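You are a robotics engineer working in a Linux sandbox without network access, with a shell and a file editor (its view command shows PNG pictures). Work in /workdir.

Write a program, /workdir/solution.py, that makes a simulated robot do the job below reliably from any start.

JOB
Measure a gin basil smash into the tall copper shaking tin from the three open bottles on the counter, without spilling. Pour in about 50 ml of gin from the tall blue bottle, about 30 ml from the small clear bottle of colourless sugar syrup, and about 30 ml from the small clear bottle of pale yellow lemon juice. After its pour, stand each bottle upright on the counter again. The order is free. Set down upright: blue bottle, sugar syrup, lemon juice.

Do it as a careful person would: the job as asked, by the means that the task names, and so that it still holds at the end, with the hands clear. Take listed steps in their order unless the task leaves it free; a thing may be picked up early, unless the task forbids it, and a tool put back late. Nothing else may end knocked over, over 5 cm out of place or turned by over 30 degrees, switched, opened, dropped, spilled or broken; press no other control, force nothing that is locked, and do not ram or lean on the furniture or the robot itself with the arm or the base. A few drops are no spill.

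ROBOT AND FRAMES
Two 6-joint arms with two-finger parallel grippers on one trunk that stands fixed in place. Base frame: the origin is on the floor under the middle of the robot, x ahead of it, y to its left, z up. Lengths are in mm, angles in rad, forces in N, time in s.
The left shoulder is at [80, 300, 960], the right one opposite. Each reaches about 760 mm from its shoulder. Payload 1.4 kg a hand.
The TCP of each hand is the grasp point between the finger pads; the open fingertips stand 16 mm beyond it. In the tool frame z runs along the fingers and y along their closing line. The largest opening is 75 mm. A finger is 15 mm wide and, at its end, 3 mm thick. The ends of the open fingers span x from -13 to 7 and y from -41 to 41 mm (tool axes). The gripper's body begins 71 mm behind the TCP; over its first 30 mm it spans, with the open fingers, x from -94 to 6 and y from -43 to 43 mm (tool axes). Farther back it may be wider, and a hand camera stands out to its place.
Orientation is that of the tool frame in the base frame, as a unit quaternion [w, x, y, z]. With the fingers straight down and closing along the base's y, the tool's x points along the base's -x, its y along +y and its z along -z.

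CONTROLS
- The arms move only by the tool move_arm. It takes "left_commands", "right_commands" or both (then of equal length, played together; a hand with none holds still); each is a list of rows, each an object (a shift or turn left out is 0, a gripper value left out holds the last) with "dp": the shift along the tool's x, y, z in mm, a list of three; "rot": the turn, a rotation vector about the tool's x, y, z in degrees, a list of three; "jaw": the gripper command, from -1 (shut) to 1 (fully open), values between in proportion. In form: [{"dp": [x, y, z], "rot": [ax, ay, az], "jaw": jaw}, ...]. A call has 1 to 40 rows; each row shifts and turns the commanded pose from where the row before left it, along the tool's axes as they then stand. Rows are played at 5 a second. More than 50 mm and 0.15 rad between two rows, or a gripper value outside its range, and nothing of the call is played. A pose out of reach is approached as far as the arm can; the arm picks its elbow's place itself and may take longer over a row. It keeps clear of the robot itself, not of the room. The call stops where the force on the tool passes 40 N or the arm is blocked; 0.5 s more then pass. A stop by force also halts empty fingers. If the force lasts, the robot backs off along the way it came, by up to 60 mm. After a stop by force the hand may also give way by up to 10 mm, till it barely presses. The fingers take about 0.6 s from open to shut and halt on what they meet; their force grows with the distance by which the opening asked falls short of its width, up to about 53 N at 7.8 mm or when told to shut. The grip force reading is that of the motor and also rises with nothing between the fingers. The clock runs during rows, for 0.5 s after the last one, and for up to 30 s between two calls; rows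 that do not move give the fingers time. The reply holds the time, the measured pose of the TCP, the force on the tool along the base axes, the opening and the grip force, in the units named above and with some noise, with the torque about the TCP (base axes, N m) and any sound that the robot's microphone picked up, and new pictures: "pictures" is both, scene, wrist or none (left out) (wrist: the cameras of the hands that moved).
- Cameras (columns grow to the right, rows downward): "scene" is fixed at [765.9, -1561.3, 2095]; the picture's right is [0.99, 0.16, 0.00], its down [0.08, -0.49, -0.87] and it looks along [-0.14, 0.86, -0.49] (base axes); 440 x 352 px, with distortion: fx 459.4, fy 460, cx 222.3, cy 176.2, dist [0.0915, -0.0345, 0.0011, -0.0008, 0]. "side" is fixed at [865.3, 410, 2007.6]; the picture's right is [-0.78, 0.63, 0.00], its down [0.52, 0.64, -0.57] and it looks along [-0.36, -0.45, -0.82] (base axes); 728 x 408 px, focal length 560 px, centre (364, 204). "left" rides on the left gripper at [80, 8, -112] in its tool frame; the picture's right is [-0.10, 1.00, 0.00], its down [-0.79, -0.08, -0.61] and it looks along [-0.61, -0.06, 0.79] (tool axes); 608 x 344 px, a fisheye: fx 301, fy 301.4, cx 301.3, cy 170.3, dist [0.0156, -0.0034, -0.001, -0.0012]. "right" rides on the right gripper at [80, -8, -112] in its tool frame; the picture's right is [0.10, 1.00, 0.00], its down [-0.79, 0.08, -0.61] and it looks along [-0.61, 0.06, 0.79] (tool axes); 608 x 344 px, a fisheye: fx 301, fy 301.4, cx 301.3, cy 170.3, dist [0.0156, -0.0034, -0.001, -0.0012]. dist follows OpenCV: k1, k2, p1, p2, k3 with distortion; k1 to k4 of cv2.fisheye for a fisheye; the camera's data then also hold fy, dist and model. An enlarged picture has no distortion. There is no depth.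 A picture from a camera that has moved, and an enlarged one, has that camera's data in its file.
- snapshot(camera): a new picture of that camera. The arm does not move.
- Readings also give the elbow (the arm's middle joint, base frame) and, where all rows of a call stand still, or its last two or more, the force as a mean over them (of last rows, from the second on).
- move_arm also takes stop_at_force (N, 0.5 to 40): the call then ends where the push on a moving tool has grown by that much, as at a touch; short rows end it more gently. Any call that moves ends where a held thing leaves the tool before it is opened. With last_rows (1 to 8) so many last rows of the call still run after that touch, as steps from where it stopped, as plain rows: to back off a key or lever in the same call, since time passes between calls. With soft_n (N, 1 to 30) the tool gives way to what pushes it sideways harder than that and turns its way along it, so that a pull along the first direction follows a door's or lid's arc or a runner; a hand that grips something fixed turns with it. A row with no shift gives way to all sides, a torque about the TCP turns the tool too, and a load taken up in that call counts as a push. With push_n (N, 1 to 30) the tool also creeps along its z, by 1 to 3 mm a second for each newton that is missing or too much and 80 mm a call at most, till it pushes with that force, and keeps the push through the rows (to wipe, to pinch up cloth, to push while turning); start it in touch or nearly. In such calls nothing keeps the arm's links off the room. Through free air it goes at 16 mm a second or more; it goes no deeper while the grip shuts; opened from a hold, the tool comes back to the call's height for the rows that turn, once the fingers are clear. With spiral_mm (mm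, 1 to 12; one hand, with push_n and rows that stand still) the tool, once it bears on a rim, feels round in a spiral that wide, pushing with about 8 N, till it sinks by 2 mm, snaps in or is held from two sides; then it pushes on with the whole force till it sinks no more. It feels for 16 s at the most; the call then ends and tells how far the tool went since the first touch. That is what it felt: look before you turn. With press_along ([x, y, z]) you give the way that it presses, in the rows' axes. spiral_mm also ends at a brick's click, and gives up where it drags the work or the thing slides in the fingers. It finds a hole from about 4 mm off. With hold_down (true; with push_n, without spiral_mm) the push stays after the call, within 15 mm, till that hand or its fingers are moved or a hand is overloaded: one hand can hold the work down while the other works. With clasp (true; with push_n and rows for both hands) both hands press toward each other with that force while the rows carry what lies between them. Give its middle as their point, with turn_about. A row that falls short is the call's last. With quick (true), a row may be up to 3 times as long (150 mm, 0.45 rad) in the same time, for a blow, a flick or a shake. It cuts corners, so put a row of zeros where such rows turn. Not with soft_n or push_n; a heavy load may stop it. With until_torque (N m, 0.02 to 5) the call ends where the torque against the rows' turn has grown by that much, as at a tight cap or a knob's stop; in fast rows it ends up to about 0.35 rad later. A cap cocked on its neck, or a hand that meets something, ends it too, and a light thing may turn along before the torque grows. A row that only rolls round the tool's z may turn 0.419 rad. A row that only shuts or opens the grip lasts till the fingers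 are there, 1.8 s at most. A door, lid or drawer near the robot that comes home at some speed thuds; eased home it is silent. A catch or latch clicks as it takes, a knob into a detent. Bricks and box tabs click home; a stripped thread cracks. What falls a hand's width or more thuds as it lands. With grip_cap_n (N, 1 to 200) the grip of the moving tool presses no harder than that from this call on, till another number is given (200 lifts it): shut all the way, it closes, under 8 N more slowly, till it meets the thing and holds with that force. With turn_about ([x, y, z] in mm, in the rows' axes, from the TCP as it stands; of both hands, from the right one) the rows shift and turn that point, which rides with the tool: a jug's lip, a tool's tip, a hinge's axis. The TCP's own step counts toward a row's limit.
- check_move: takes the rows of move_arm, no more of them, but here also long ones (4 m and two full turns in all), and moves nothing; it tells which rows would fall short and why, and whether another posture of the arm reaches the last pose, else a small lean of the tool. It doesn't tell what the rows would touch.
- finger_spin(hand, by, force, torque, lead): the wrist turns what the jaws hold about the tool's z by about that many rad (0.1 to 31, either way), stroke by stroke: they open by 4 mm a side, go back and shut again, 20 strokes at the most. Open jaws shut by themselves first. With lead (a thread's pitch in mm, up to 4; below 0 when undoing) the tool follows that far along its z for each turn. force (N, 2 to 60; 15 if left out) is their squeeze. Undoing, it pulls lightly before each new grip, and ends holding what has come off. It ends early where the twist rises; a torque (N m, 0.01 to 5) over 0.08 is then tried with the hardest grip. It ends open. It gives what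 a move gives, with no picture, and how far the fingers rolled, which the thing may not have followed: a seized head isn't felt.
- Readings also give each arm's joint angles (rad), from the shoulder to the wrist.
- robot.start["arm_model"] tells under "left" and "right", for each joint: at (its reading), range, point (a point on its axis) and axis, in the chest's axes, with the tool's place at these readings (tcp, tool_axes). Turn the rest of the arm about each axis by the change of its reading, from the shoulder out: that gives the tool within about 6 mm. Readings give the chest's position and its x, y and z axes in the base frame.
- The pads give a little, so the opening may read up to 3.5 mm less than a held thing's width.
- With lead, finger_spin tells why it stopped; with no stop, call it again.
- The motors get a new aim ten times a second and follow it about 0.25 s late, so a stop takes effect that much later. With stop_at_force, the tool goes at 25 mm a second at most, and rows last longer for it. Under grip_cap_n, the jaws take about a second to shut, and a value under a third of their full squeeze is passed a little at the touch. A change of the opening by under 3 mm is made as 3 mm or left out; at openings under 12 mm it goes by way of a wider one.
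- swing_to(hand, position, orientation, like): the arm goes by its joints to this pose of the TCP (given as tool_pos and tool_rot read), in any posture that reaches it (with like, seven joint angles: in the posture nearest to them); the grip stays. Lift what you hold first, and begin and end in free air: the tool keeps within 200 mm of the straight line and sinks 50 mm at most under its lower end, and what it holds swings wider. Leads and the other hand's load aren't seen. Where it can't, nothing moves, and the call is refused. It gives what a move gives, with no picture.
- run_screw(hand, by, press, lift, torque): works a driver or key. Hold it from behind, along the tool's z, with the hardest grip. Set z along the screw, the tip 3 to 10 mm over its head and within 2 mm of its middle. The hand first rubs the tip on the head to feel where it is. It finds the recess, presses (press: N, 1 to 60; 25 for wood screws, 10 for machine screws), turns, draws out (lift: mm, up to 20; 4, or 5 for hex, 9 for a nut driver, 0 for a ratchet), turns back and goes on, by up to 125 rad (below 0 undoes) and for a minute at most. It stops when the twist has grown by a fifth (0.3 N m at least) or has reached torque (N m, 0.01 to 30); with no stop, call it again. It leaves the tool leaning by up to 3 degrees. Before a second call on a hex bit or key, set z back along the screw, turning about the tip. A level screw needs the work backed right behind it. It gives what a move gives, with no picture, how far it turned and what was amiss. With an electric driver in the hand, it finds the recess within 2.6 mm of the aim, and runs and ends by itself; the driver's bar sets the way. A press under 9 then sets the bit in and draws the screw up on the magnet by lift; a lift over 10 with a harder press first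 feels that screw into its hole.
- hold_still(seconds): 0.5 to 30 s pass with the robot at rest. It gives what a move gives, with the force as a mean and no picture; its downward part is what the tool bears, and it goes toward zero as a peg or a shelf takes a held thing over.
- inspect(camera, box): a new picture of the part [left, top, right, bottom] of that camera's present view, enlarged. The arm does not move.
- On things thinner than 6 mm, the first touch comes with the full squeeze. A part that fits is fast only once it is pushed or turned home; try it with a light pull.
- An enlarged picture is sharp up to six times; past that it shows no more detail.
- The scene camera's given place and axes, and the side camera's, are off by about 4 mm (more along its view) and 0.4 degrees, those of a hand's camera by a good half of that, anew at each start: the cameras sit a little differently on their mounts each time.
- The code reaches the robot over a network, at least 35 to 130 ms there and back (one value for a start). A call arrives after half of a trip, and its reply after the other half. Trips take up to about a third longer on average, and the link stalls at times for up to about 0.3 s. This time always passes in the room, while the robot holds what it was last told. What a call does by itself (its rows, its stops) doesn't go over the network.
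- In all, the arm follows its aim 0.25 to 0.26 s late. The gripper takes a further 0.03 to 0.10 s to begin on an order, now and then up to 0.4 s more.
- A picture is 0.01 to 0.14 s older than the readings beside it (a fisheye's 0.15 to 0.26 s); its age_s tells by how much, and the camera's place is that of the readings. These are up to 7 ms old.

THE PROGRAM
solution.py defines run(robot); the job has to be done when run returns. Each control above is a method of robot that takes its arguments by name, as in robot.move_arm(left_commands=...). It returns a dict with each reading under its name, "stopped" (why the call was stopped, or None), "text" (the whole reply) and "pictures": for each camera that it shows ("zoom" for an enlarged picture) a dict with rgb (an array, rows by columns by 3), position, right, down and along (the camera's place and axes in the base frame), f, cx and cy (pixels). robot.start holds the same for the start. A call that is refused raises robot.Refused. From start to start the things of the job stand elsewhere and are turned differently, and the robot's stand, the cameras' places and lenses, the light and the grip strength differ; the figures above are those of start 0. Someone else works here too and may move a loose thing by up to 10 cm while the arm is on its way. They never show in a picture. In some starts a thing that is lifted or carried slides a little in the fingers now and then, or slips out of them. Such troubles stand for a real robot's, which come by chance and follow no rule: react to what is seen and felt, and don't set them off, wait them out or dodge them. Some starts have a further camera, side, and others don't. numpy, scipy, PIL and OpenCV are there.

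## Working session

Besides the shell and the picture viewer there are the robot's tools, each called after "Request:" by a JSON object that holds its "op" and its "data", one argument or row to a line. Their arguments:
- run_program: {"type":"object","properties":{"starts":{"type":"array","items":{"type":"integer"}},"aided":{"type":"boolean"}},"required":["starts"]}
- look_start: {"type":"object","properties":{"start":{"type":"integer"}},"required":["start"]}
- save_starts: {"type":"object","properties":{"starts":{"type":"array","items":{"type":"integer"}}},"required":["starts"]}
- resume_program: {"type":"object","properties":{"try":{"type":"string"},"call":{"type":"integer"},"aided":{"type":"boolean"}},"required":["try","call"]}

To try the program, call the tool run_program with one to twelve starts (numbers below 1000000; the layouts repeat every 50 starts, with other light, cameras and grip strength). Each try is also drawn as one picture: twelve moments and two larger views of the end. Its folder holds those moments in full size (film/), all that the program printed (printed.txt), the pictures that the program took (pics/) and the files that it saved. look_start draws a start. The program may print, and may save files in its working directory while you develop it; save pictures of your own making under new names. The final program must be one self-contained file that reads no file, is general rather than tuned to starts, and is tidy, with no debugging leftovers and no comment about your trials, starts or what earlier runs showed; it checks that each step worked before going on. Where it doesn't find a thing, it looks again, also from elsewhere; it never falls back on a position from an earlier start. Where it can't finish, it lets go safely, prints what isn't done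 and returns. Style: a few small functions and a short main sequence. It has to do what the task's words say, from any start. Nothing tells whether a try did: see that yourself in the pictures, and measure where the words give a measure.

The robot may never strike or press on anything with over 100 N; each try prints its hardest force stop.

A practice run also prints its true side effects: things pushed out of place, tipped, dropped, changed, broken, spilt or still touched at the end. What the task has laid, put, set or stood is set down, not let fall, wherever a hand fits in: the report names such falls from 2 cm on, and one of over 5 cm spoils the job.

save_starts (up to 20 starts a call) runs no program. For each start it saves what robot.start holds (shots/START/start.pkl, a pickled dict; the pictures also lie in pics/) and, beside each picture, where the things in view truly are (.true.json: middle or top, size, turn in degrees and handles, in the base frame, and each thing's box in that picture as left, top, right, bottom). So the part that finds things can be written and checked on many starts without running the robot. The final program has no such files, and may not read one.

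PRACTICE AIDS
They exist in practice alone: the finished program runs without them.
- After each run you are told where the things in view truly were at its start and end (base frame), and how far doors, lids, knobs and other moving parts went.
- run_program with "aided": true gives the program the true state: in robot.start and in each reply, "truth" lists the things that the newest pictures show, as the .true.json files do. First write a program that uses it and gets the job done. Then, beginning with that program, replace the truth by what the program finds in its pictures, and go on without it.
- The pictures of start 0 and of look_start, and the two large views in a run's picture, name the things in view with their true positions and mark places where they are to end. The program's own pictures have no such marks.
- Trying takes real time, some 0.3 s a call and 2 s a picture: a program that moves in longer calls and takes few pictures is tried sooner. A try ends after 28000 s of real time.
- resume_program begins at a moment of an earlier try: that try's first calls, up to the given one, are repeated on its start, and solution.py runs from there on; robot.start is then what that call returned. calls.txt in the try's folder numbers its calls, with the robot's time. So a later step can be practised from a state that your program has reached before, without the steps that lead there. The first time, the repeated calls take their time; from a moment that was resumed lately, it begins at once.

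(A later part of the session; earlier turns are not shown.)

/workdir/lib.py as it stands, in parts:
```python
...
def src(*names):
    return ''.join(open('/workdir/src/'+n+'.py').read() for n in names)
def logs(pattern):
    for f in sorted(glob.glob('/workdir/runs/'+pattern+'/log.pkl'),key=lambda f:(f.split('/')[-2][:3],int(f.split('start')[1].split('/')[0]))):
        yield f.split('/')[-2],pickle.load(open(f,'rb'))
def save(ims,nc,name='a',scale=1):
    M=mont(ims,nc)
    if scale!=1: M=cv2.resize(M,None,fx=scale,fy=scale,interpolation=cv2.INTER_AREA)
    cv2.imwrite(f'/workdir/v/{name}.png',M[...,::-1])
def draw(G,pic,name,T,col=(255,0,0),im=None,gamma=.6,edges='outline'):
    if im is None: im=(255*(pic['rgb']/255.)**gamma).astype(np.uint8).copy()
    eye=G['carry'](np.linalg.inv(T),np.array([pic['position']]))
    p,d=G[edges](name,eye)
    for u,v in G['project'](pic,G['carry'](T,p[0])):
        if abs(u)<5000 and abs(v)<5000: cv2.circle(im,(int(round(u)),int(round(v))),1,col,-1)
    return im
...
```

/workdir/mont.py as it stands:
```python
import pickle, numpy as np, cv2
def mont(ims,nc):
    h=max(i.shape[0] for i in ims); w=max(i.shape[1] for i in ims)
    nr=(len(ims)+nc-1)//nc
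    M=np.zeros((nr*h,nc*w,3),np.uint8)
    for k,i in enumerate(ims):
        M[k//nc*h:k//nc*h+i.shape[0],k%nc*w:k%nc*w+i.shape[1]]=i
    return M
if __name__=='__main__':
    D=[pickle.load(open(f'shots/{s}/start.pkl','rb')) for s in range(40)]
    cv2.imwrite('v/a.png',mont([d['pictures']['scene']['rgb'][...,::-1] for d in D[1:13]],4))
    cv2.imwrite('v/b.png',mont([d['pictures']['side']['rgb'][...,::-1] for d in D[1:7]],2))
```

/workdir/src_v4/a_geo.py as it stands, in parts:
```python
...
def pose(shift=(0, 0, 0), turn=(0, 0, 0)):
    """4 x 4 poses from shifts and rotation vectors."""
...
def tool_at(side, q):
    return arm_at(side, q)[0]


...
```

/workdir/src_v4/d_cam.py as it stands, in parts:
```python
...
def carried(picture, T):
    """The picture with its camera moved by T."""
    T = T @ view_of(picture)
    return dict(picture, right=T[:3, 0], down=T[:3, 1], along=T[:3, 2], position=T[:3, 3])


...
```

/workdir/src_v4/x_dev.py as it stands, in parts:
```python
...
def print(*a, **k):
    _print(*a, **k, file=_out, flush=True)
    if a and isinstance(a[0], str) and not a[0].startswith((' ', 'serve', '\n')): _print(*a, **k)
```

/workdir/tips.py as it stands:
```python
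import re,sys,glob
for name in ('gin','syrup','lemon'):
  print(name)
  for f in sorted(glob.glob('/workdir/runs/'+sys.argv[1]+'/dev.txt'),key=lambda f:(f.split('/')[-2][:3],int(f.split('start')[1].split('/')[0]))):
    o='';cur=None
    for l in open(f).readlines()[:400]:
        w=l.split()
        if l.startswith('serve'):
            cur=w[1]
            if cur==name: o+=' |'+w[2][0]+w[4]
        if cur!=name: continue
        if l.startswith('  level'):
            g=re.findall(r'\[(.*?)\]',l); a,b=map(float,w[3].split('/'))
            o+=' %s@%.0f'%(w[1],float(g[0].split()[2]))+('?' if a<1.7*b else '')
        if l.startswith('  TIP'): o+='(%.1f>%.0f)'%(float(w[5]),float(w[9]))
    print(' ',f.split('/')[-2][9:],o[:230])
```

Request:
{"op": "run_program", "data": {
  "starts": [58,59,60,61,62,63,64,65,66,67,68,69],
  "aided": true
}}

```text
start 58: the program ran to its end; ended at 815 s after 397 calls; force stops 0; side effects: none; picture: runs/051_start58/film.png
truly, at the start (base frame, mm): gin bottle middle [481.0, -104.0, 1080.0], turned 103.0 degrees; copper tin middle [694.0, 23.0, 1028.0], turned -127.0 degrees; mixing counter top [740.0, -500.0, 940.0], turned -90.0 degrees; sugar syrup bottle middle [672.0, -153.0, 1038.0], turned 5.0 degrees; lemon juice bottle middle [572.0, 129.0, 1038.0], turned -31.0 degrees; lemon juicer middle [740.0, 380.0, 973.0], turned -90.0 degrees
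truly, at the end (base frame, mm): gin bottle middle [446.0, -8.0, 1080.0], turned 114.0 degrees; copper tin middle [694.0, 23.0, 1028.0], turned -127.0 degrees; mixing counter top [740.0, -500.0, 940.0], turned -90.0 degrees; sugar syrup bottle middle [520.0, -163.0, 1038.0], turned 7.0 degrees; lemon juice bottle middle [570.0, 127.0, 1038.0], turned -34.0 degrees; double rocks glass middle [700.0, -410.0, 1014.0], turned -90.0 degrees
gin: 50 of 50 ml poured 
syrup: 31 of 30 ml poured 
lemon: 31 of 30 ml poured

start 59: the program ran to its end; ended at 810 s after 396 calls; force stops 0; side effects: none; picture: runs/051_start59/film.png
truly, at the start (base frame, mm): gin bottle middle [455.0, 76.0, 1080.0], turned 119.0 degrees; copper tin middle [687.0, 64.0, 1028.0], turned 98.0 degrees; sugar syrup bottle middle [529.0, -129.0, 1038.0], turned 26.0 degrees; lemon juice bottle middle [623.0, 249.0, 1038.0], turned 124.0 degrees; spring strainer middle [500.0, -752.0, 950.0], turned -90.0 degrees
truly, at the end (base frame, mm): gin bottle middle [442.0, 297.0, 1080.0], turned 147.0 degrees; copper tin middle [687.0, 64.0, 1028.0], turned 98.0 degrees; sugar syrup bottle middle [529.0, -133.0, 1038.0], turned 26.0 degrees; lemon juice bottle middle [441.0, -3.0, 1038.0], turned -15.0 degrees; double rocks glass middle [700.0, -310.0, 1014.0], turned -90.0 degrees
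gin: 47 of 50 ml poured 
syrup: 32 of 30 ml poured 
lemon: 28 of 30 ml poured

start 60: the program ran to its end; ended at 845 s after 398 calls; force stops 0; side effects: none; picture: runs/051_start60/film.png
truly, at the start (base frame, mm): gin bottle middle [557.0, -58.0, 1080.0], turned -60.0 degrees; copper tin middle [568.0, 61.0, 1028.0], turned -8.0 degrees; mixing counter top [690.0, -450.0, 940.0], turned -90.0 degrees; sugar syrup bottle middle [594.0, -167.0, 1038.0], turned -88.0 degrees; lemon juice bottle middle [627.0, 199.0, 1038.0], turned 44.0 degrees; spring strainer middle [450.0, -802.0, 950.0], turned -90.0 degrees; lemon juicer middle [690.0, 430.0, 973.0], turned -90.0 degrees; double rocks glass middle [650.0, -360.0, 1014.0], turned -90.0 degrees; drip grate top [668.0, -435.0, 962.0], turned -90.0 degrees; shaker tin middle [675.0, -525.0, 1050.0], turned -90.0 degrees
truly, at the end (base frame, mm): gin bottle middle [518.0, -75.0, 1080.0], turned -87.0 degrees; copper tin middle [568.0, 61.0, 1028.0], turned -8.0 degrees; mixing counter top [690.0, -450.0, 940.0], turned -90.0 degrees; sugar syrup bottle middle [570.0, -181.0, 1038.0], turned -90.0 degrees; lemon juice bottle middle [620.0, 196.0, 1038.0], turned 58.0 degrees; double rocks glass middle [650.0, -360.0, 1014.0], turned -90.0 degrees; drip grate top [668.0, -435.0, 962.0], turned -90.0 degrees; shaker tin middle [675.0, -525.0, 1050.0], turned -90.0 degrees; small shaker tin middle [675.0, -525.0, 1183.0], turned -90.0 degrees; lemon juicer middle [690.0, 430.0, 973.0], turned -90.0 degrees
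Trouble: stopped in row 14 (left hand): the arm was blocked; the commanded pose is now the measured one
gin: 50 of 50 ml poured 
syrup: 28 of 30 ml poured 
lemon: 28 of 30 ml poured

start 61: the program ran to its end; ended at 782 s after 380 calls; force stops 0; side effects: none; picture: runs/051_start61/film.png
truly, at the start (base frame, mm): gin bottle middle [436.0, -9.0, 1080.0], turned -103.0 degrees; copper tin middle [591.0, 21.0, 1028.0], turned -91.0 degrees; sugar syrup bottle middle [494.0, -117.0, 1038.0], turned -57.0 degrees; lemon juice bottle middle [474.0, 210.0, 1038.0], turned 16.0 degrees; lemon juicer middle [690.0, 380.0, 973.0], turned -90.0 degrees; double rocks glass middle [650.0, -410.0, 1014.0], turned -90.0 degrees; spring strainer middle [450.0, -852.0, 950.0], turned -90.0 degrees
truly, at the end (base frame, mm): gin bottle middle [433.0, -5.0, 1080.0], turned -107.0 degrees; copper tin middle [591.0, 21.0, 1028.0], turned -91.0 degrees; mixing counter top [690.0, -500.0, 940.0], turned -90.0 degrees; sugar syrup bottle middle [523.0, -164.0, 1038.0], turned -121.0 degrees; lemon juice bottle middle [473.0, 212.0, 1038.0], turned 14.0 degrees; double rocks glass middle [650.0, -410.0, 1014.0], turned -90.0 degrees; drip grate top [668.0, -485.0, 962.0], turned -90.0 degrees; lemon juicer middle [690.0, 380.0, 973.0], turned -90.0 degrees; shaker tin middle [675.0, -575.0, 1050.0], turned -90.0 degrees
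gin: 49 of 50 ml poured 
syrup: 30 of 30 ml poured 
lemon: 31 of 30 ml poured

start 62: the program ran to its end; ended at 691 s after 331 calls; force stops 0; side effects: none; picture: runs/051_start62/film.png
truly, at the start (base frame, mm): gin bottle middle [472.0, -117.0, 1080.0], turned -87.0 degrees; copper tin middle [717.0, 38.0, 1028.0], turned -55.0 degrees; mixing counter top [740.0, -550.0, 940.0], turned -90.0 degrees; sugar syrup bottle middle [620.0, -103.0, 1038.0], turned 136.0 degrees; lemon juice bottle middle [646.0, 199.0, 1038.0], turned 127.0 degrees; lemon juicer middle [740.0, 330.0, 973.0], turned -90.0 degrees
truly, at the end (base frame, mm): gin bottle middle [468.0, -115.0, 1080.0], turned -86.0 degrees; copper tin middle [717.0, 38.0, 1028.0], turned -55.0 degrees; mixing counter top [740.0, -550.0, 940.0], turned -90.0 degrees; sugar syrup bottle middle [531.0, -8.0, 1038.0], turned 154.0 degrees; lemon juice bottle middle [642.0, 197.0, 1038.0], turned 126.0 degrees; double rocks glass middle [700.0, -460.0, 1014.0], turned -90.0 degrees
gin: 47 of 50 ml poured 
syrup: 28 of 30 ml poured 
lemon: 30 of 30 ml poured

start 63: the program ran to its end; ended at 787 s after 375 calls; force stops 0; side effects: none; picture: runs/051_start63/film.png
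truly, at the start (base frame, mm): gin bottle middle [424.0, -193.0, 1080.0], turned -109.0 degrees; copper tin middle [453.0, -8.0, 1028.0], turned -170.0 degrees; mixing counter top [690.0, -550.0, 940.0], turned -90.0 degrees; sugar syrup bottle middle [612.0, -198.0, 1038.0], turned -38.0 degrees; lemon juice bottle middle [539.0, 165.0, 1038.0], turned -160.0 degrees; double rocks glass middle [650.0, -460.0, 1014.0], turned -90.0 degrees; drip grate top [668.0, -535.0, 962.0], turned -90.0 degrees
truly, at the end (base frame, mm): gin bottle middle [425.0, -191.0, 1080.0], turned -110.0 degrees; copper tin middle [453.0, -8.0, 1028.0], turned -170.0 degrees; mixing counter top [690.0, -550.0, 940.0], turned -90.0 degrees; sugar syrup bottle middle [431.0, -313.0, 1038.0], turned -152.0 degrees; lemon juice bottle middle [539.0, 166.0, 1038.0], turned -160.0 degrees; double rocks glass middle [650.0, -460.0, 1014.0], turned -90.0 degrees; lemon juicer middle [690.0, 330.0, 973.0], turned -90.0 degrees
gin: 51 of 50 ml poured 
syrup: 28 of 30 ml poured 
lemon: 28 of 30 ml poured

start 64: the program ran to its end; ended at 798 s after 398 calls; force stops 0; side effects: none; picture: runs/051_start64/film.png
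truly, at the start (base frame, mm): gin bottle middle [587.0, -9.0, 1080.0], turned 102.0 degrees; copper tin middle [712.0, -22.0, 1028.0], turned 167.0 degrees; sugar syrup bottle middle [579.0, -196.0, 1038.0], turned -145.0 degrees; lemon juice bottle middle [562.0, 227.0, 1038.0], turned -144.0 degrees; lemon juicer middle [740.0, 380.0, 973.0], turned -90.0 degrees
truly, at the end (base frame, mm): gin bottle middle [583.0, -12.0, 1080.0], turned 105.0 degrees; copper tin middle [712.0, -22.0, 1028.0], turned 167.0 degrees; mixing counter top [740.0, -500.0, 940.0], turned -90.0 degrees; sugar syrup bottle middle [574.0, -197.0, 1038.0], turned -145.0 degrees; lemon juice bottle middle [558.0, 224.0, 1038.0], turned 156.0 degrees; double rocks glass middle [700.0, -410.0, 1014.0], turned -90.0 degrees
gin: 54 of 50 ml poured 
syrup: 30 of 30 ml poured 
lemon: 29 of 30 ml poured

start 65: the program ran to its end; ended at 1161 s after 570 calls; force stops 0; side effects: none; picture: runs/051_start65/film.png
truly, at the start (base frame, mm): gin bottle middle [460.0, -75.0, 1080.0], turned -125.0 degrees; copper tin middle [662.0, -85.0, 1028.0], turned 21.0 degrees; mixing counter top [690.0, -550.0, 940.0], turned -90.0 degrees; sugar syrup bottle middle [459.0, -287.0, 1038.0], turned 155.0 degrees; lemon juice bottle middle [541.0, 88.0, 1038.0], turned -59.0 degrees; lemon juicer middle [690.0, 330.0, 973.0], turned -90.0 degrees; double rocks glass middle [650.0, -460.0, 1014.0], turned -90.0 degrees; drip grate top [668.0, -535.0, 962.0], turned -90.0 degrees
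truly, at the end (base frame, mm): gin bottle middle [444.0, 221.0, 1080.0], turned -178.0 degrees; copper tin middle [662.0, -85.0, 1028.0], turned 21.0 degrees; mixing counter top [690.0, -550.0, 940.0], turned -90.0 degrees; sugar syrup bottle middle [404.0, -248.0, 1038.0], turned 146.0 degrees; lemon juice bottle middle [538.0, 91.0, 1038.0], turned -119.0 degrees; double rocks glass middle [650.0, -460.0, 1014.0], turned -90.0 degrees; lemon juicer middle [690.0, 330.0, 973.0], turned -90.0 degrees; drip grate top [668.0, -535.0, 962.0], turned -90.0 degrees
Trouble: stopped in row 5 (right hand): the held thing left the tool; the commanded pose is now the measured one
Trouble: stopped (right hand): the held thing left the tool; the commanded pose is now the measured one
gin: 53 of 50 ml poured 
syrup: 33 of 30 ml poured 
lemon: 30 of 30 ml poured

start 66: the program ran to its end; ended at 1104 s after 545 calls; force stops 0; side effects: none; picture: runs/051_start66/film.png
truly, at the start (base frame, mm): gin bottle middle [417.0, -51.0, 1080.0], turned -106.0 degrees; copper tin middle [679.0, -61.0, 1028.0], turned -171.0 degrees; mixing counter top [690.0, -550.0, 940.0], turned -90.0 degrees; sugar syrup bottle middle [428.0, -186.0, 1038.0], turned -25.0 degrees; lemon juice bottle middle [623.0, 169.0, 1038.0], turned 19.0 degrees; lemon juicer middle [690.0, 330.0, 973.0], turned -90.0 degrees; double rocks glass middle [650.0, -460.0, 1014.0], turned -90.0 degrees; drip grate top [668.0, -535.0, 962.0], turned -90.0 degrees
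truly, at the end (base frame, mm): gin bottle middle [414.0, -47.0, 1080.0], turned -77.0 degrees; copper tin middle [679.0, -61.0, 1028.0], turned -171.0 degrees; mixing counter top [690.0, -550.0, 940.0], turned -90.0 degrees; sugar syrup bottle middle [424.0, -189.0, 1038.0], turned -18.0 degrees; lemon juice bottle middle [515.0, 148.0, 1038.0], turned 2.0 degrees; double rocks glass middle [650.0, -460.0, 1014.0], turned -90.0 degrees; lemon juicer middle [690.0, 330.0, 973.0], turned -90.0 degrees; drip grate top [668.0, -535.0, 962.0], turned -90.0 degrees
truly, parts that move: top counter drawer slides from 0 (shut) to 400 (open) mm: 0 at the start, 0 to 0 on the way, 0 at the end
gin: 53 of 50 ml poured 
syrup: 28 of 30 ml poured 
lemon: 28 of 30 ml poured

start 67: the program ran to its end; ended at 687 s after 309 calls; force stops 0; side effects: none; picture: runs/051_start67/film.png
truly, at the start (base frame, mm): gin bottle middle [434.0, -60.0, 1080.0], turned 169.0 degrees; copper tin middle [571.0, -119.0, 1028.0], turned 112.0 degrees; mixing counter top [740.0, -600.0, 940.0], turned -90.0 degrees; sugar syrup bottle middle [732.0, -194.0, 1038.0], turned 0.0 degrees; lemon juice bottle middle [732.0, 109.0, 1038.0], turned -24.0 degrees; lemon juicer middle [740.0, 280.0, 973.0], turned -90.0 degrees
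truly, at the end (base frame, mm): gin bottle middle [439.0, -15.0, 1080.0], turned 158.0 degrees; copper tin middle [571.0, -119.0, 1028.0], turned 112.0 degrees; mixing counter top [740.0, -600.0, 940.0], turned -90.0 degrees; sugar syrup bottle middle [724.0, -198.0, 1038.0], turned -2.0 degrees; lemon juice bottle middle [515.0, 144.0, 1038.0], turned -40.0 degrees
truly, parts that move: top counter drawer slides from 0 (shut) to 400 (open) mm: 0 at the start, 0 to 0 on the way, 0 at the end
gin: 53 of 50 ml poured 
syrup: 30 of 30 ml poured 
lemon: 29 of 30 ml poured

start 68: the program ran to its end; ended at 765 s after 367 calls; force stops 0; side effects: none; picture: runs/051_start68/film.png
truly, at the start (base frame, mm): gin bottle middle [475.0, 68.0, 1080.0], turned -180.0 degrees; copper tin middle [632.0, 58.0, 1028.0], turned 151.0 degrees; sugar syrup bottle middle [672.0, -76.0, 1038.0], turned -14.0 degrees; lemon juice bottle middle [563.0, 194.0, 1038.0], turned -140.0 degrees; lemon juicer middle [740.0, 380.0, 973.0], turned -90.0 degrees
truly, at the end (base frame, mm): gin bottle middle [472.0, 67.0, 1080.0], turned 177.0 degrees; copper tin middle [632.0, 58.0, 1028.0], turned 151.0 degrees; mixing counter top [740.0, -500.0, 940.0], turned -90.0 degrees; sugar syrup bottle middle [529.0, -91.0, 1038.0], turned -129.0 degrees; lemon juice bottle middle [559.0, 194.0, 1038.0], turned -139.0 degrees; double rocks glass middle [700.0, -410.0, 1014.0], turned -90.0 degrees
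gin: 48 of 50 ml poured 
syrup: 28 of 30 ml poured 
lemon: 29 of 30 ml poured

start 69: the program ran to its end; ended at 904 s after 453 calls; force stops 0; side effects: none; picture: runs/051_start69/film.png
truly, at the start (base frame, mm): gin bottle middle [463.0, -119.0, 1080.0], turned 145.0 degrees; copper tin middle [725.0, 47.0, 1028.0], turned 7.0 degrees; mixing counter top [740.0, -500.0, 940.0], turned -90.0 degrees; sugar syrup bottle middle [695.0, -64.0, 1038.0], turned -171.0 degrees; lemon juice bottle middle [635.0, 259.0, 1038.0], turned 81.0 degrees; lemon juicer middle [740.0, 380.0, 973.0], turned -90.0 degrees
truly, at the end (base frame, mm): gin bottle middle [447.0, -84.0, 1080.0], turned 141.0 degrees; copper tin middle [725.0, 47.0, 1028.0], turned 7.0 degrees; mixing counter top [740.0, -500.0, 940.0], turned -90.0 degrees; sugar syrup bottle middle [516.0, 75.0, 1038.0], turned 176.0 degrees; lemon juice bottle middle [619.0, 244.0, 1038.0], turned 17.0 degrees; double rocks glass middle [700.0, -410.0, 1014.0], turned -90.0 degrees
gin: 52 of 50 ml poured 
syrup: 30 of 30 ml poured 
lemon: 33 of 30 ml poured
```

```bash
cd /workdir; grep -h "off goal" runs/051*/dev.txt | awk '{print $3}' | sort -n | tr '\n' ' '; echo; python tips.py '051*'; grep -B12 -A14 "Trouble" runs/051_start60/dev.txt | cut -c1-200
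```

```text
0.2 0.2 0.4 0.4 0.6 0.6 0.7 0.7 0.7 0.8 0.8 0.8 0.9 0.9 0.9 0.9 1.0 1.0 1.0 1.0 1.0 1.0 1.0 1.1 1.1 1.1 1.1 1.1 1.2 1.2 1.2 1.2 1.2 1.2 1.2 1.3 1.3 1.3 1.3 1.3 1.3 1.3 1.4 1.4 1.4 1.4 1.4 1.4 1.4 1.7 1.7 1.9 1.9 2.0 2.0 2.4 2.4 2.4 2.4 2.4 2.5 2.8 
gin
  58  |l57 78.8@59 78.8@59 77.6@59 77.8@59(0.8>3) 72.4@60 72.4@59(1.8>15) 67.4@59 67.2@60(1.8>14) 63.6@59 63.8@59(1.6>10) 62.6@60 62.8@60(1.3>3) 60.6@59 60.6@60(1.3>6)
  59  |l57 96.4@53 96.6@53 94.2@53 94.4@54(0.8>6) 87.4@54 87.0@53(1.5>20) 85.2@60 85.6@61(1.2>5) 82.0@60 82.2@60(1.4>9) 79.4@60 79.6@61(1.2>7)
  60  |l57 |r57 73.0@54 73.4@54 68.8@54 68.8@54(0.9>12) 67.4@59 68.2@60(1.2>3) 66.8@60 66.8@60(1.9>3) 59.8@64 59.0@64(2.5>20) 55.2@66 55.4@66(1.8>11)
  61  |r57 75.2@54 76.0@54 73.2@54 73.8@54(0.9>6) 69.0@54 69.4@54(1.6>12) 65.0@54 65.0@54(1.7>12) 61.4@55 61.6@55(1.6>10) 61.2@55 61.0@55(1.4>1) 60.2@55 60.2@55(1.7>2) 58.0@55 58.0@54(1.8>6)
  62  |r57 76.0@61 76.4@61 74.4@61 74.4@61(0.9>5) 68.4@61 68.0@61(1.7>17) 64.0@61 63.6@61(1.5>12) 62.4@61 62.2@61(1.3>4) 60.8@61 60.8@61(1.4>4) 59.2@61 59.2@61(1.4>4)
  63  |r57 82.2@54 83.0@54 77.2@54 77.0@54(0.8>15) 72.0@54 72.0@54(1.0>14) 68.8@54 68.8@54(0.8>9) 64.0@54 64.4@54(0.7>13)
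  64  |l57 84.8@55 85.2@56 80.6@56 81.0@56(0.8>12) 73.0@56 73.6@56(1.2>21) 70.2@56 70.6@56(0.7>8) 70.0@56 69.0@56(0.5>2) 68.8@56 69.0@56(0.6>2) 65.2@56 66.0@56(0.7>9)
  65  |r57 92.4@63? 95.2@67? |l57 95.6@54 96.2@54 94.8@55 95.2@55(0.8>2) 86.6@55 87.0@55(1.8>23) 80.2@58 80.6@58(1.3>18) 80.2@58 79.8@58(0.6>1) 76.6@58 76.8@58(0.8>9)
  66  |r57 95.4@57 96.2@58 95.8@59 96.6@60(0.8>-1) 96.4@60 95.8@60(2.0>0) 91.4@61 92.4@61(3.0>12) 84.4@61 84.4@61(3.3>21) 82.6@69 82.4@69(2.8>5) |r57 75.8@62 76.0@62 |r57 76.6@58 76.8@58
  67  |r57 92.4@56 92.8@56 85.6@56 86.2@56(0.8>19) 80.4@56 81.0@56(0.7>14) 77.2@56 77.4@56(0.5>9) 73.2@56 73.4@56(0.2>11)
  68  |l57 91.6@60 92.4@60 91.8@60 92.0@60(0.8>0) 86.0@60 86.2@60(2.0>16) 79.8@60 79.6@60(2.0>18) 74.6@61 74.4@60(1.5>14)
  69  |r57 88.2@58 88.2@58 85.8@57 85.6@57(0.8>7) 79.8@57 79.6@57(1.5>17) 72.4@58 73.0@58(1.3>19) 69.4@61 69.2@62(0.5>9)
syrup
  58  |r56 53.6@57 53.6@57 48.6@57 48.6@57(4.2>11) 45.0@56 55.2@67 |r56 44.6@56 44.8@57(4.1>9) 43.6@56 43.6@57(3.1>2) 42.4@56 42.8@57(3.6>2) 39.6@56 39.6@56(3.8>7)
  59  |l56 60.4@54 59.8@53 54.6@53 55.2@54(4.1>12) 51.0@53 51.8@58(4.0>8) 49.4@58 48.4@57(3.7>6) 47.6@65 47.2@65(3.3>3) 45.8@70 45.8@70(3.0>4)
  60  |r56 |r56 64.4@56 64.2@56 62.0@56 60.6@56 61.8@56(4.0>7) 56.2@56? 56.4@56(4.6>11) 51.6@56 53.2@56 52.6@56(4.1>8) 51.6@56 51.4@56(3.5>3)
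  61  |r56 16.4@56? 16.2@56? |r56 60.0@57 60.0@57 54.0@57 53.8@57(4.1>14) 49.6@57 49.6@56(3.6>10) 47.6@56 47.2@56(2.9>5) 46.6@56 46.4@56(2.3>2)
  62  |l56 57.6@59 57.4@59? 51.6@58? 51.8@59(4.1>13) 47.8@58? 47.8@58(3.7>9) 45.2@58 45.2@58?(3.2>6) 44.6@58? 44.8@59(2.6>1)
  63  |r56 53.2@55? 83.2@54? |r56 61.8@55 61.8@55 57.8@56 57.8@55?(4.1>9) 52.2@56? 52.4@56(4.3>12) 50.6@55? 50.6@55? |r56 50.2@56 50.2@56(3.5>5) 49.0@56 49.0@56(2.6>3)
  64  |r56 54.4@56 54.0@57 48.0@57 48.0@57(4.1>14) 43.8@57 43.8@57(3.6>9) 42.6@57 42.8@57(2.9>2) 41.6@57 41.4@57(3.0>3) 40.6@56 40.6@57(2.8>2)
  65  |r56 |r56 57.6@60 57.8@60 55.6@64 55.4@64(4.1>5) 49.8@64 49.6@64(5.0>13) 46.6@68 46.6@68(4.3>7) |r56 |r56 |r56 46.6@59 47.0@59 45.8@59 45.6@59(3.3>2) 45.6@59 45.4@59(3.3>0) 42.8@63 42.4@62(3.8>6)
  66  |r56 52.6@56 53.0@57 51.2@57 51.0@57(4.2>4) 44.2@57 44.2@57?(5.3>15) 42.0@62 42.2@62?(4.2>5) 40.6@66 40.6@66(4.1>3) |r56 40.8@56 40.6@56? 39.8@56 40.2@56?(3.3>2)
  67  |r56 54.6@60 54.6@60 50.6@61 52.4@64 52.6@65(4.1>5) 47.0@65 46.6@64(5.1>13) 42.8@64 42.8@64(4.4>9) 41.2@64 41.2@64(3.5>4)
  68  |r56 50.8@58? 50.8@57? |r56 103.8@58? 103.8@57? |r56 51.4@59 51.0@58 46.8@58 46.8@58(4.2>10) 42.0@59 42.0@58(4.4>11) 39.8@59 39.8@59(3.7>5) 38.4@59 38.2@58(3.4>3)
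  69  |r56 |l56 55.8@56 55.6@56 51.0@56 51.2@56(4.1>10) 46.8@58 42.4@58? 46.8@62 46.8@63(4.2>10) 45.0@62 45.0@65(3.7>4) 46.2@79 |l56 43.2@55 43.2@55(3.7>4) 43.0@65 43.2@65(2.7>0) 42.2@66? 42.0@70(3.3>2)
lemon
  58  |l56 54.2@59 54.2@59 51.2@58 51.0@59(3.7>7) 46.0@59 45.8@59(4.3>12) 43.0@59 43.2@59(3.7>6) 42.0@59 41.2@59(3.3>3) 40.4@59 40.2@59(3.0>3)
  59  |l56 51.4@55? 51.4@55? |l56 50.6@56 50.8@56 46.6@56 46.8@56(3.8>9) 42.6@56 42.6@56(4.1>9) 41.4@56 41.4@56(3.7>3) 40.0@58 40.0@58(4.1>3) 38.4@61 41.6@64? 37.6@64 38.2@64(4.2>5)
  60  |l56 52.6@51 52.2@50 48.2@51 48.4@51(3.7>9) 44.6@47 44.4@47(4.0>8) 39.8@47 41.0@50?(3.8>9) 40.0@54 39.2@54(2.7>2)
  61  |l56 60.4@56 60.8@56 53.4@56 54.0@57(3.6>15) 49.2@56 49.8@57(2.8>9) 48.0@56 48.2@56(2.0>3) 46.4@56 47.0@56(1.8>3)
  62  |l56 62.8@58 63.0@58 56.6@58 56.2@58(3.6>14) 51.6@58 51.6@58(3.0>11) 50.6@58 50.6@58(1.9>2) 49.2@58 49.8@58(1.9>2)
  63  |l56 62.0@50 62.2@50 57.2@50 57.0@50(3.6>11) 53.4@49 53.4@50(3.6>8) 51.6@50 51.4@50(3.2>4) 49.2@49 49.4@50(3.2>5)
  64  |l68 61.0@68? 61.0@68 58.0@68? 58.0@68? |l68 58.0@69 57.8@69(3.6>7) 53.2@69 53.6@70(3.6>10) 50.6@69 50.6@69(3.4>6) 48.8@69 48.6@69(3.0>4) 47.6@69 48.0@69(2.7>2)
  65  |r56 85.4@58? 85.4@58? |r56 52.6@59 53.0@59 49.8@59 49.4@59(3.7>7) 44.2@59 44.0@59(4.3>12) 41.4@59 41.4@59(3.6>6) 40.4@63 40.0@63(3.1>3) 39.2@68 39.2@71(2.9>2)
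  66  |l56 58.0@58 58.2@59 57.2@64 57.4@64(3.6>2) 48.2@66 48.0@66(5.1>20) |r56 45.8@59 45.6@60 |r56 |r56 45.6@55 45.8@55 45.6@55 45.6@56(1.8>0) 45.6@55 46.2@55(2.4>-1) 45.4@55 45.4@54(2.9>1) 45.2@55 45.2@55(3.0>0)
  67  |l68 61.8@66 61.8@66 59.2@66 59.2@66(3.6>6) 53.8@66 53.8@66(4.4>12) 50.8@66 51.0@66(3.7>6) 48.6@74 49.0@75(3.3>5)
  68  |l56 61.6@62? 62.0@62 58.0@63 58.0@63(3.6>8) 53.8@63 53.8@62(4.0>9) 50.2@62 50.2@63(3.6>8) 48.4@63 48.6@63(2.9>4)
  69  |l56 57.4@56? 57.6@57? |l56 |l56 57.0@57 57.2@57 52.2@57 51.8@57(3.6>11) 50.0@66 50.0@66(3.6>4) 45.4@66 45.4@66(3.9>10) 47.0@70? 42.6@70 41.8@69(2.9>7)
  errors {'gin': array([ 7. , -9.6]), 'syrup': array([  0.8, -11.9]), 'lemon': array([  9., -11.]), 'tin': array([  6.2, -11.6])} [ 0.2 -3.2  2.3 -3.9  2.4  2.9 -1.2 -1.4  0.8 -1.8 -1.5 -0. ]
serve gin left 18 57 t 13.7 yaw 0.07
   sight left ['gin'] 0.40 |x| 3.8
  look gin left [37.4  5.4] err [44.5 -4.2] [-0.3 -2.6  2.3 -4.3  2.4  2.9]
   sight left ['gin'] 0.31 |x| 2.5
  look gin left [ 6.1 -4.8] err [50.5 -9. ] [-0.4 -2.2  2.2 -4.3  2.4  2.9]
  off goal 2.4
  gap 61.9
    gain 0.7 at 18    foot 0.39 2.0
  lifted gin True [-1.6 -2.3 45.8] 61.7 [ -0.2   0.5 -17.2] [972.0, 1257.0]
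  lip [ -7.1 -14.3 220. ] 90.0 tin err [  5.9 -14.8]
   note 87.3 stopped in row 14 (left hand): the arm was blocked; the commanded pose is now the measured one
Trouble: stopped in row 14 (left hand): the arm was blocked; the commanded pose is now the measured one
 cpu 42.283860934
 put gin [-77.5 -22. ] yaw -0.60
   sight left ['gin'] 0.43 |x| 2.4
  look gin left [ 6.9 -9.8] err [ 9.9 -7.8] [-0.2 -2.7  3.1 -4.8  2.5  2.9]
  find gin 1.1 0.83
  find tin 1.2 0.91
   aligned 0.47 [-0.1  0.1 -0.4  0.1  0.   0.6]
   aligned 0.42 [-0.9 -0.5  0.8 -0.8  0.7  1.6]
   aligned 0.33 [-0.5 -0.5 -0.8 -0.5  0.1  0.3]
   aligned 0.35 [ 2.1  0.1 -0.   0.1 -0.9 -0.3]
   aligned 0.34 [ 1.5  0.3  0.2  0.2 -0.3 -0.1]
   aligned 0.35 [ 1.1  0.1 -0.2 -0.  -0.3 -0.2]
  find lemon 0.56 0.36
  find syrup 0.25 0.17
```

```bash
cd /workdir; grep -B14 -A8 "Trouble" runs/051_start65/dev.txt | cut -c1-200; cat runs/051_start65/printed.txt | tail
```

```text
 put lemon [0. 0.] yaw 0.15
   sight right ['lemon'] 0.51 |x| 2.2
  look lemon right [-0.1  2.4] err [ 0.6 -0.4] [-0.5  0.9 -1.2  1.6 -0.1 -2.2]
serve syrup right 19 56 t 437.6 yaw 0.02
   sight right ['syrup'] 0.47 |x| 1.8
  look syrup right [-2.4  1.6] err [ 0.  -2.4] [-0.5  0.8 -1.1  1.5 -0.1 -2.2]
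   sight right ['syrup'] 0.41 |x| 0.9
  look syrup right [3.1 0.5] err [ 3.1 -1.9] [-0.5  0.8 -1.1  1.6 -0.1 -2.2]
  off goal 0.9
  gap 53.5
    gain 0.0 at 0    foot 0.01 5.7
  lifted syrup True [ 4.7 -0.7 58.1] 53.5 [ 0.1 -0.3 -6.1] [990.0, 1189.0]
  lip [  5.3 -15.1 257. ] 90.0 tin err [-0.  -5.4]
   note 465.1 stopped in row 5 (right hand): the held thing left the tool; the commanded pose is now the measured one
Trouble: stopped in row 5 (right hand): the held thing left the tool; the commanded pose is now the measured one
 cpu 156.347049206
  find gin 0.99 0.67
  find tin 1.25 0.75
   aligned 0.54 [ 1.1  0.3  0.3  0.  -0.8 -0.5]
   aligned 0.45 [-0.2 -0.2  1.8 -0.3  0.5  0.2]
   aligned 0.30 [-1.1  0.5  0.3  0.1  0.3 -0.1]
   aligned 0.29 [ 0.   1.1 -0.2  0.7  0.1 -1. ]
   aligned 0.38 [-0.7 -0.3  0.4 -0.1  0.2 -0.1]
--
    gain 1.9 at 8    foot -0.00 5.8    foot -0.00 7.4
  level 46.6 score 8.19/0.97 seen 1 [ 5.  -0.8 68.2] [ 0.  -0.3 -0. ] [-2.3, 0.5]
  TIP syrup vol 90.2 over 4.30 offset 2.50 got 6.8
 put syrup [0. 0.] yaw -0.09
   sight right ['syrup'] 0.42 |x| 1.5
  look syrup right [-5.1  1.5] err [-0.7 -1.6] [-0.6  0.8 -1.1  1.6 -0.2 -2.2]
serve syrup right 19 56 t 897.0 yaw -0.17
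   sight right ['syrup'] 0.45 |x| 0.4
  look syrup right [0.3 0.9] err [-0.3 -0.7] [-0.6  0.8 -1.1  1.6 -0.2 -2.2]
   sight right ['syrup'] 0.32 |x| 0.8
  look syrup right [-0.1 -1.6] err [-0.5 -2.3] [-0.6  0.8 -1.1  1.6 -0.2 -2.2]
  off goal 1.4
  gap 54.1
   note 916.9 stopped (right hand): the held thing left the tool; the commanded pose is now the measured one
Trouble: stopped (right hand): the held thing left the tool; the commanded pose is now the measured one
 cpu 275.292779354
   down 116.82408322249512 131.18422085581847 35.8
   down 101.82408322249512 131.66383441727453 35.5
  find gin 1.0 0.67
  find tin 1.22 0.69
   aligned 0.53 [ 1.  -0.2  0.8 -0.  -0.6  0.4]
   aligned 0.41 [-0.  -0.9  1.3 -0.6  0.5  0.2]
   aligned 0.31 [-0.6  1.1  0.3  0.5  0.3 -0.6]
Trouble: stopped in row 5 (right hand): the held thing left the tool; the commanded pose is now the measured one
Trouble: stopped (right hand): the held thing left the tool; the commanded pose is now the measured one
gin: 53 of 50 ml poured 
syrup: 33 of 30 ml poured 
lemon: 30 of 30 ml poured 
```

```bash
cd /workdir; python - <<'E'
from lib import *
exec(src('a_geo','b_plan','d_cam','e_fit'))
G=globals()
for n,L in logs('051_start60'):
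    ims=[]
    for e in L[:7]:
        print(e['tag'],e.get('name'),e.get('place'),e.get('found'),{k:v['centre'] for k,v in e['true'].items()} if 'true' in e else '')
        if e['tag'] in('stand','near'): ims.append(cv2.resize(e['pic']['rgb'],None,fx=.8,fy=.8))
    save(ims,3)
E
sed -n 14,45p runs/051_start60/calls.txt | cut -c1-220
```

```text
survey None None None {'gin': [557.0, -58.0, 1080.0], 'tin': [568.0, 61.0, 1028.0], 'syrup': [594.0, -167.0, 1038.0], 'lemon': [627.0, 199.0, 1038.0]}
stand gin [564.  -67.6 940. ] [601.5 -62.2 940. ] {'gin': [557.0, -58.0, 1080.0], 'tin': [568.0, 61.0, 1028.0], 'syrup': [594.0, -167.0, 1038.0], 'lemon': [627.0, 199.0, 1038.0]}
near gin [601.5 -62.2 940. ] [607.5 -67.  940. ] {'gin': [557.0, -58.0, 1080.0], 'tin': [568.0, 61.0, 1028.0], 'syrup': [594.0, -167.0, 1038.0], 'lemon': [627.0, 199.0, 1038.0]}
stand gin [530. -89. 940.] [536.9 -98.8 940. ] {'gin': [527.0, -91.0, 1080.0], 'tin': [568.0, 61.0, 1028.0], 'syrup': [594.0, -167.0, 1038.0], 'lemon': [627.0, 199.0, 1038.0]}
survey None None None {'gin': [527.0, -91.0, 1080.0], 'tin': [568.0, 61.0, 1028.0], 'syrup': [594.0, -167.0, 1038.0], 'lemon': [627.0, 199.0, 1038.0]}
stand gin [ 530.9 -105.3  940. ] [ 535.7 -102.7  940. ] {'gin': [527.0, -91.0, 1080.0], 'tin': [568.0, 61.0, 1028.0], 'syrup': [594.0, -167.0, 1038.0], 'lemon': [627.0, 199.0, 1038.0]}
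near gin [ 535.7 -102.7  940. ] [ 535.3 -102.8  940. ] {'gin': [527.0, -91.0, 1080.0], 'tin': [568.0, 61.0, 1028.0], 'syrup': [594.0, -167.0, 1038.0], 'lemon': [627.0, 199.0, 1038.0]}
14 20.4 s snapshot
15 23.1 s move_arm
16 24.1 s hold_still
17 24.2 s snapshot
18 26.2 s move_arm
19 26.3 s inspect
20 26.4 s inspect
21 62.3 s move_arm
22 63.4 s hold_still
23 63.5 s inspect
24 66.6 s move_arm
25 67.6 s move_arm
26 68.6 s move_arm
27 69.6 s move_arm
28 70.7 s hold_still
29 70.8 s inspect
30 74.3 s move_arm
31 75.3 s move_arm
32 76.2 s move_arm
33 77.4 s move_arm
34 79.0 s move_arm
35 79.9 s swing_to
36 81.0 s hold_still
37 81.0 s inspect
38 87.3 s move_arm
39 88.1 s swing_to
40 93.6 s move_arm
41 95.1 s move_arm
42 96.8 s move_arm
43 98.2 s move_arm
44 99.3 s hold_still
45 99.4 s inspect
```

View /workdir/v/a.png

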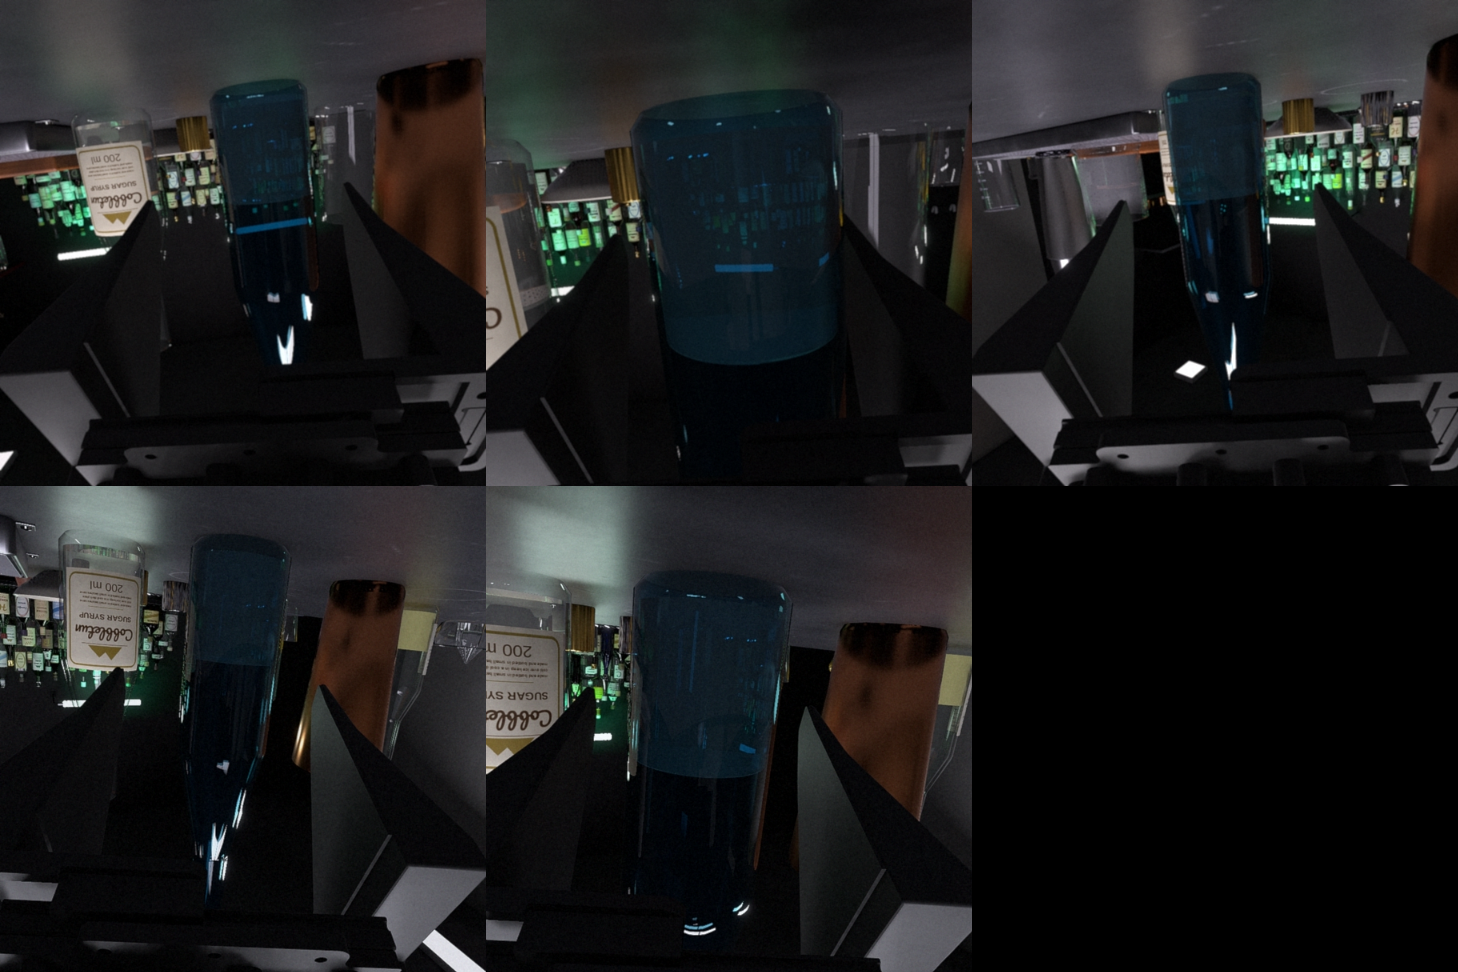

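```bash
cd /workdir/runs/051_start60; ls pics | head -30; ls film; cat printed.txt | head; head -c 1500 pics/$(ls pics | grep json | sed -n 12p)
```

```text
000_left.json
000_left.png
000_right.json
000_right.png
000_scene.json
000_scene.png
000_side.json
000_side.png
007_left.json
007_left.png
010_left.json
010_left.png
017_right.json
017_right.png
020_right.json
020_right.png
023_zoom.json
023_zoom.png
024_zoom.json
024_zoom.png
028_zoom.json
028_zoom.png
035_zoom.json
035_zoom.png
045_zoom.json
045_zoom.png
056_zoom.json
056_zoom.png
063_left.json
063_left.png
00_0s.png
01_26s.png
02_80s.png
03_106s.png
04_163s.png
05_208s.png
06_262s.png
07_328s.png
08_437s.png
09_559s.png
10_700s.png
11_845s.png
Trouble: stopped in row 14 (left hand): the arm was blocked; the commanded pose is now the measured one
gin: 50 of 50 ml poured 
syrup: 28 of 30 ml poured 
lemon: 28 of 30 ml poured 
{"position": [426.9, -66.3, 953.9], "right": [-0.0819, 0.9913, 0.1029], "down": [-0.2244, -0.1189, 0.9672], "along": [0.9711, 0.0562, 0.2322], "f": 534.1, "cx": 300.1, "cy": 349.9, "age_s": 0.205}
```

View /workdir/runs/051_start60/film.png

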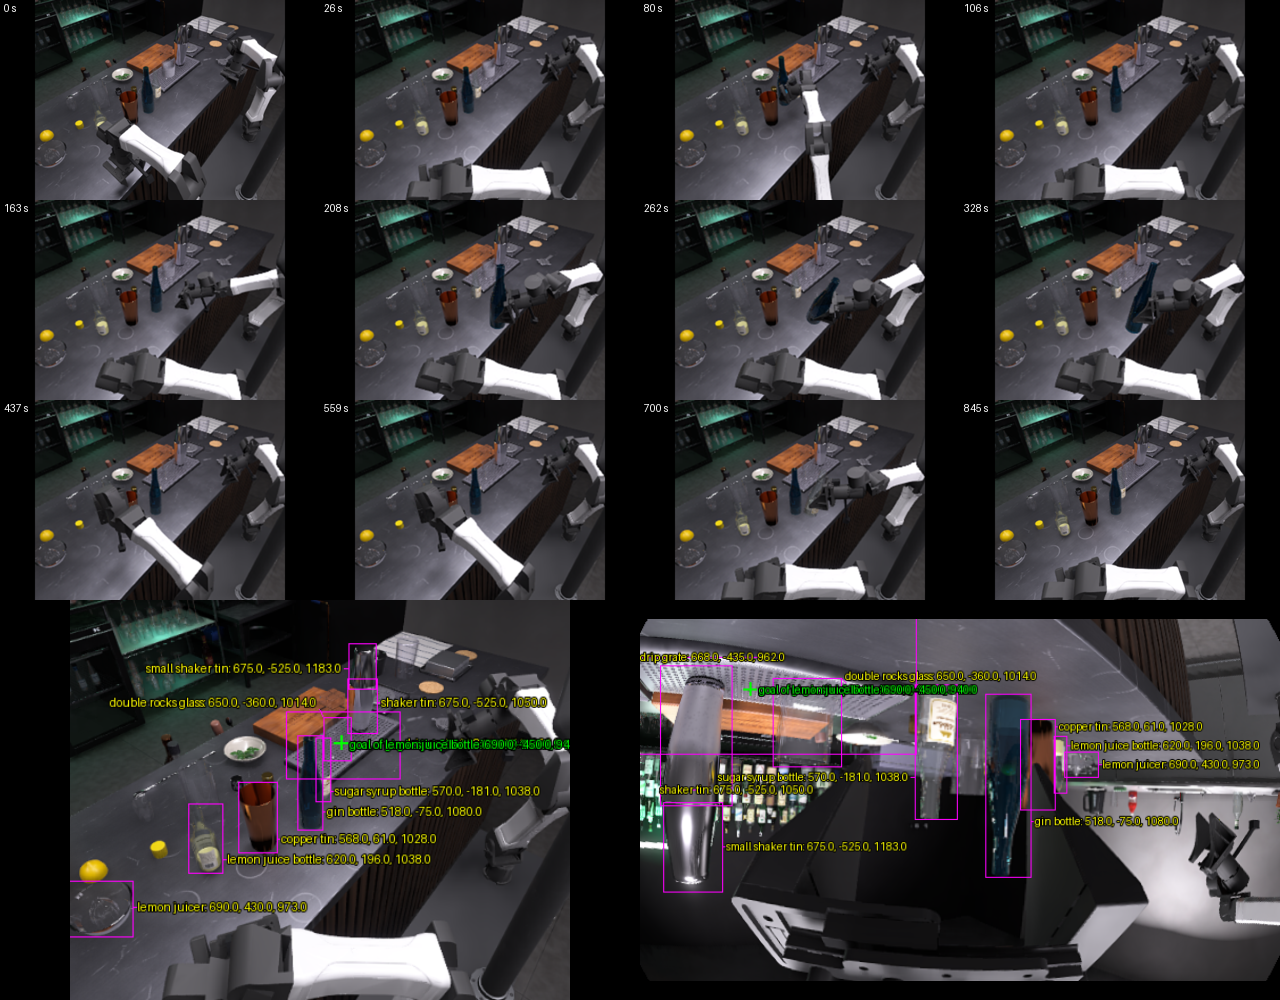

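```bash
cd /workdir; cat > t40.py <<'E'
from lib import *
exec(src('a_geo','b_plan','d_cam','e_fit'))
G=globals()
for n,L in logs('051_start60'):
    ims=[]
    for e in L[1:4]:
        p=e['pic']; T=tool_at(p['side'],p['angles']+e['dq']); R=tool_at(p['side'],p['angles'])
        print(e['tag'],'reading',R[:3,3],'belief',T[:3,3],np.degrees(p['angles']),p['rgb'].shape,p['f'])
        q=carried(p,T); im=draw(G,q,'gin',pose(e['found']),(255,0,0))
        for k,t in e['true'].items(): im=draw(G,q,k,pose(t['centre'][:2]+[940]),(0,255,0),im)
        ims.append(im)
    save(ims,3)
E
python t40.py
```

```text
stand reading [ 441.4  -70.  1000. ] belief [ 438.1  -77.8 1013.1] [-57.5  32.   76.9  27.5  34.1 -38.1] (608, 608, 3) 465.2
near reading [562.  -57.8 980.6] belief [561.1 -68.2 996.8] [-45.5  47.6  57.4  21.5  43.3 -27.4] (608, 608, 3) 534.1
stand reading [436.7 -15.8 996.5] belief [ 430.9  -20.1 1011.3] [-42.8   8.4 113.1  -4.2  80.   -6.3] (608, 608, 3) 464.3
```

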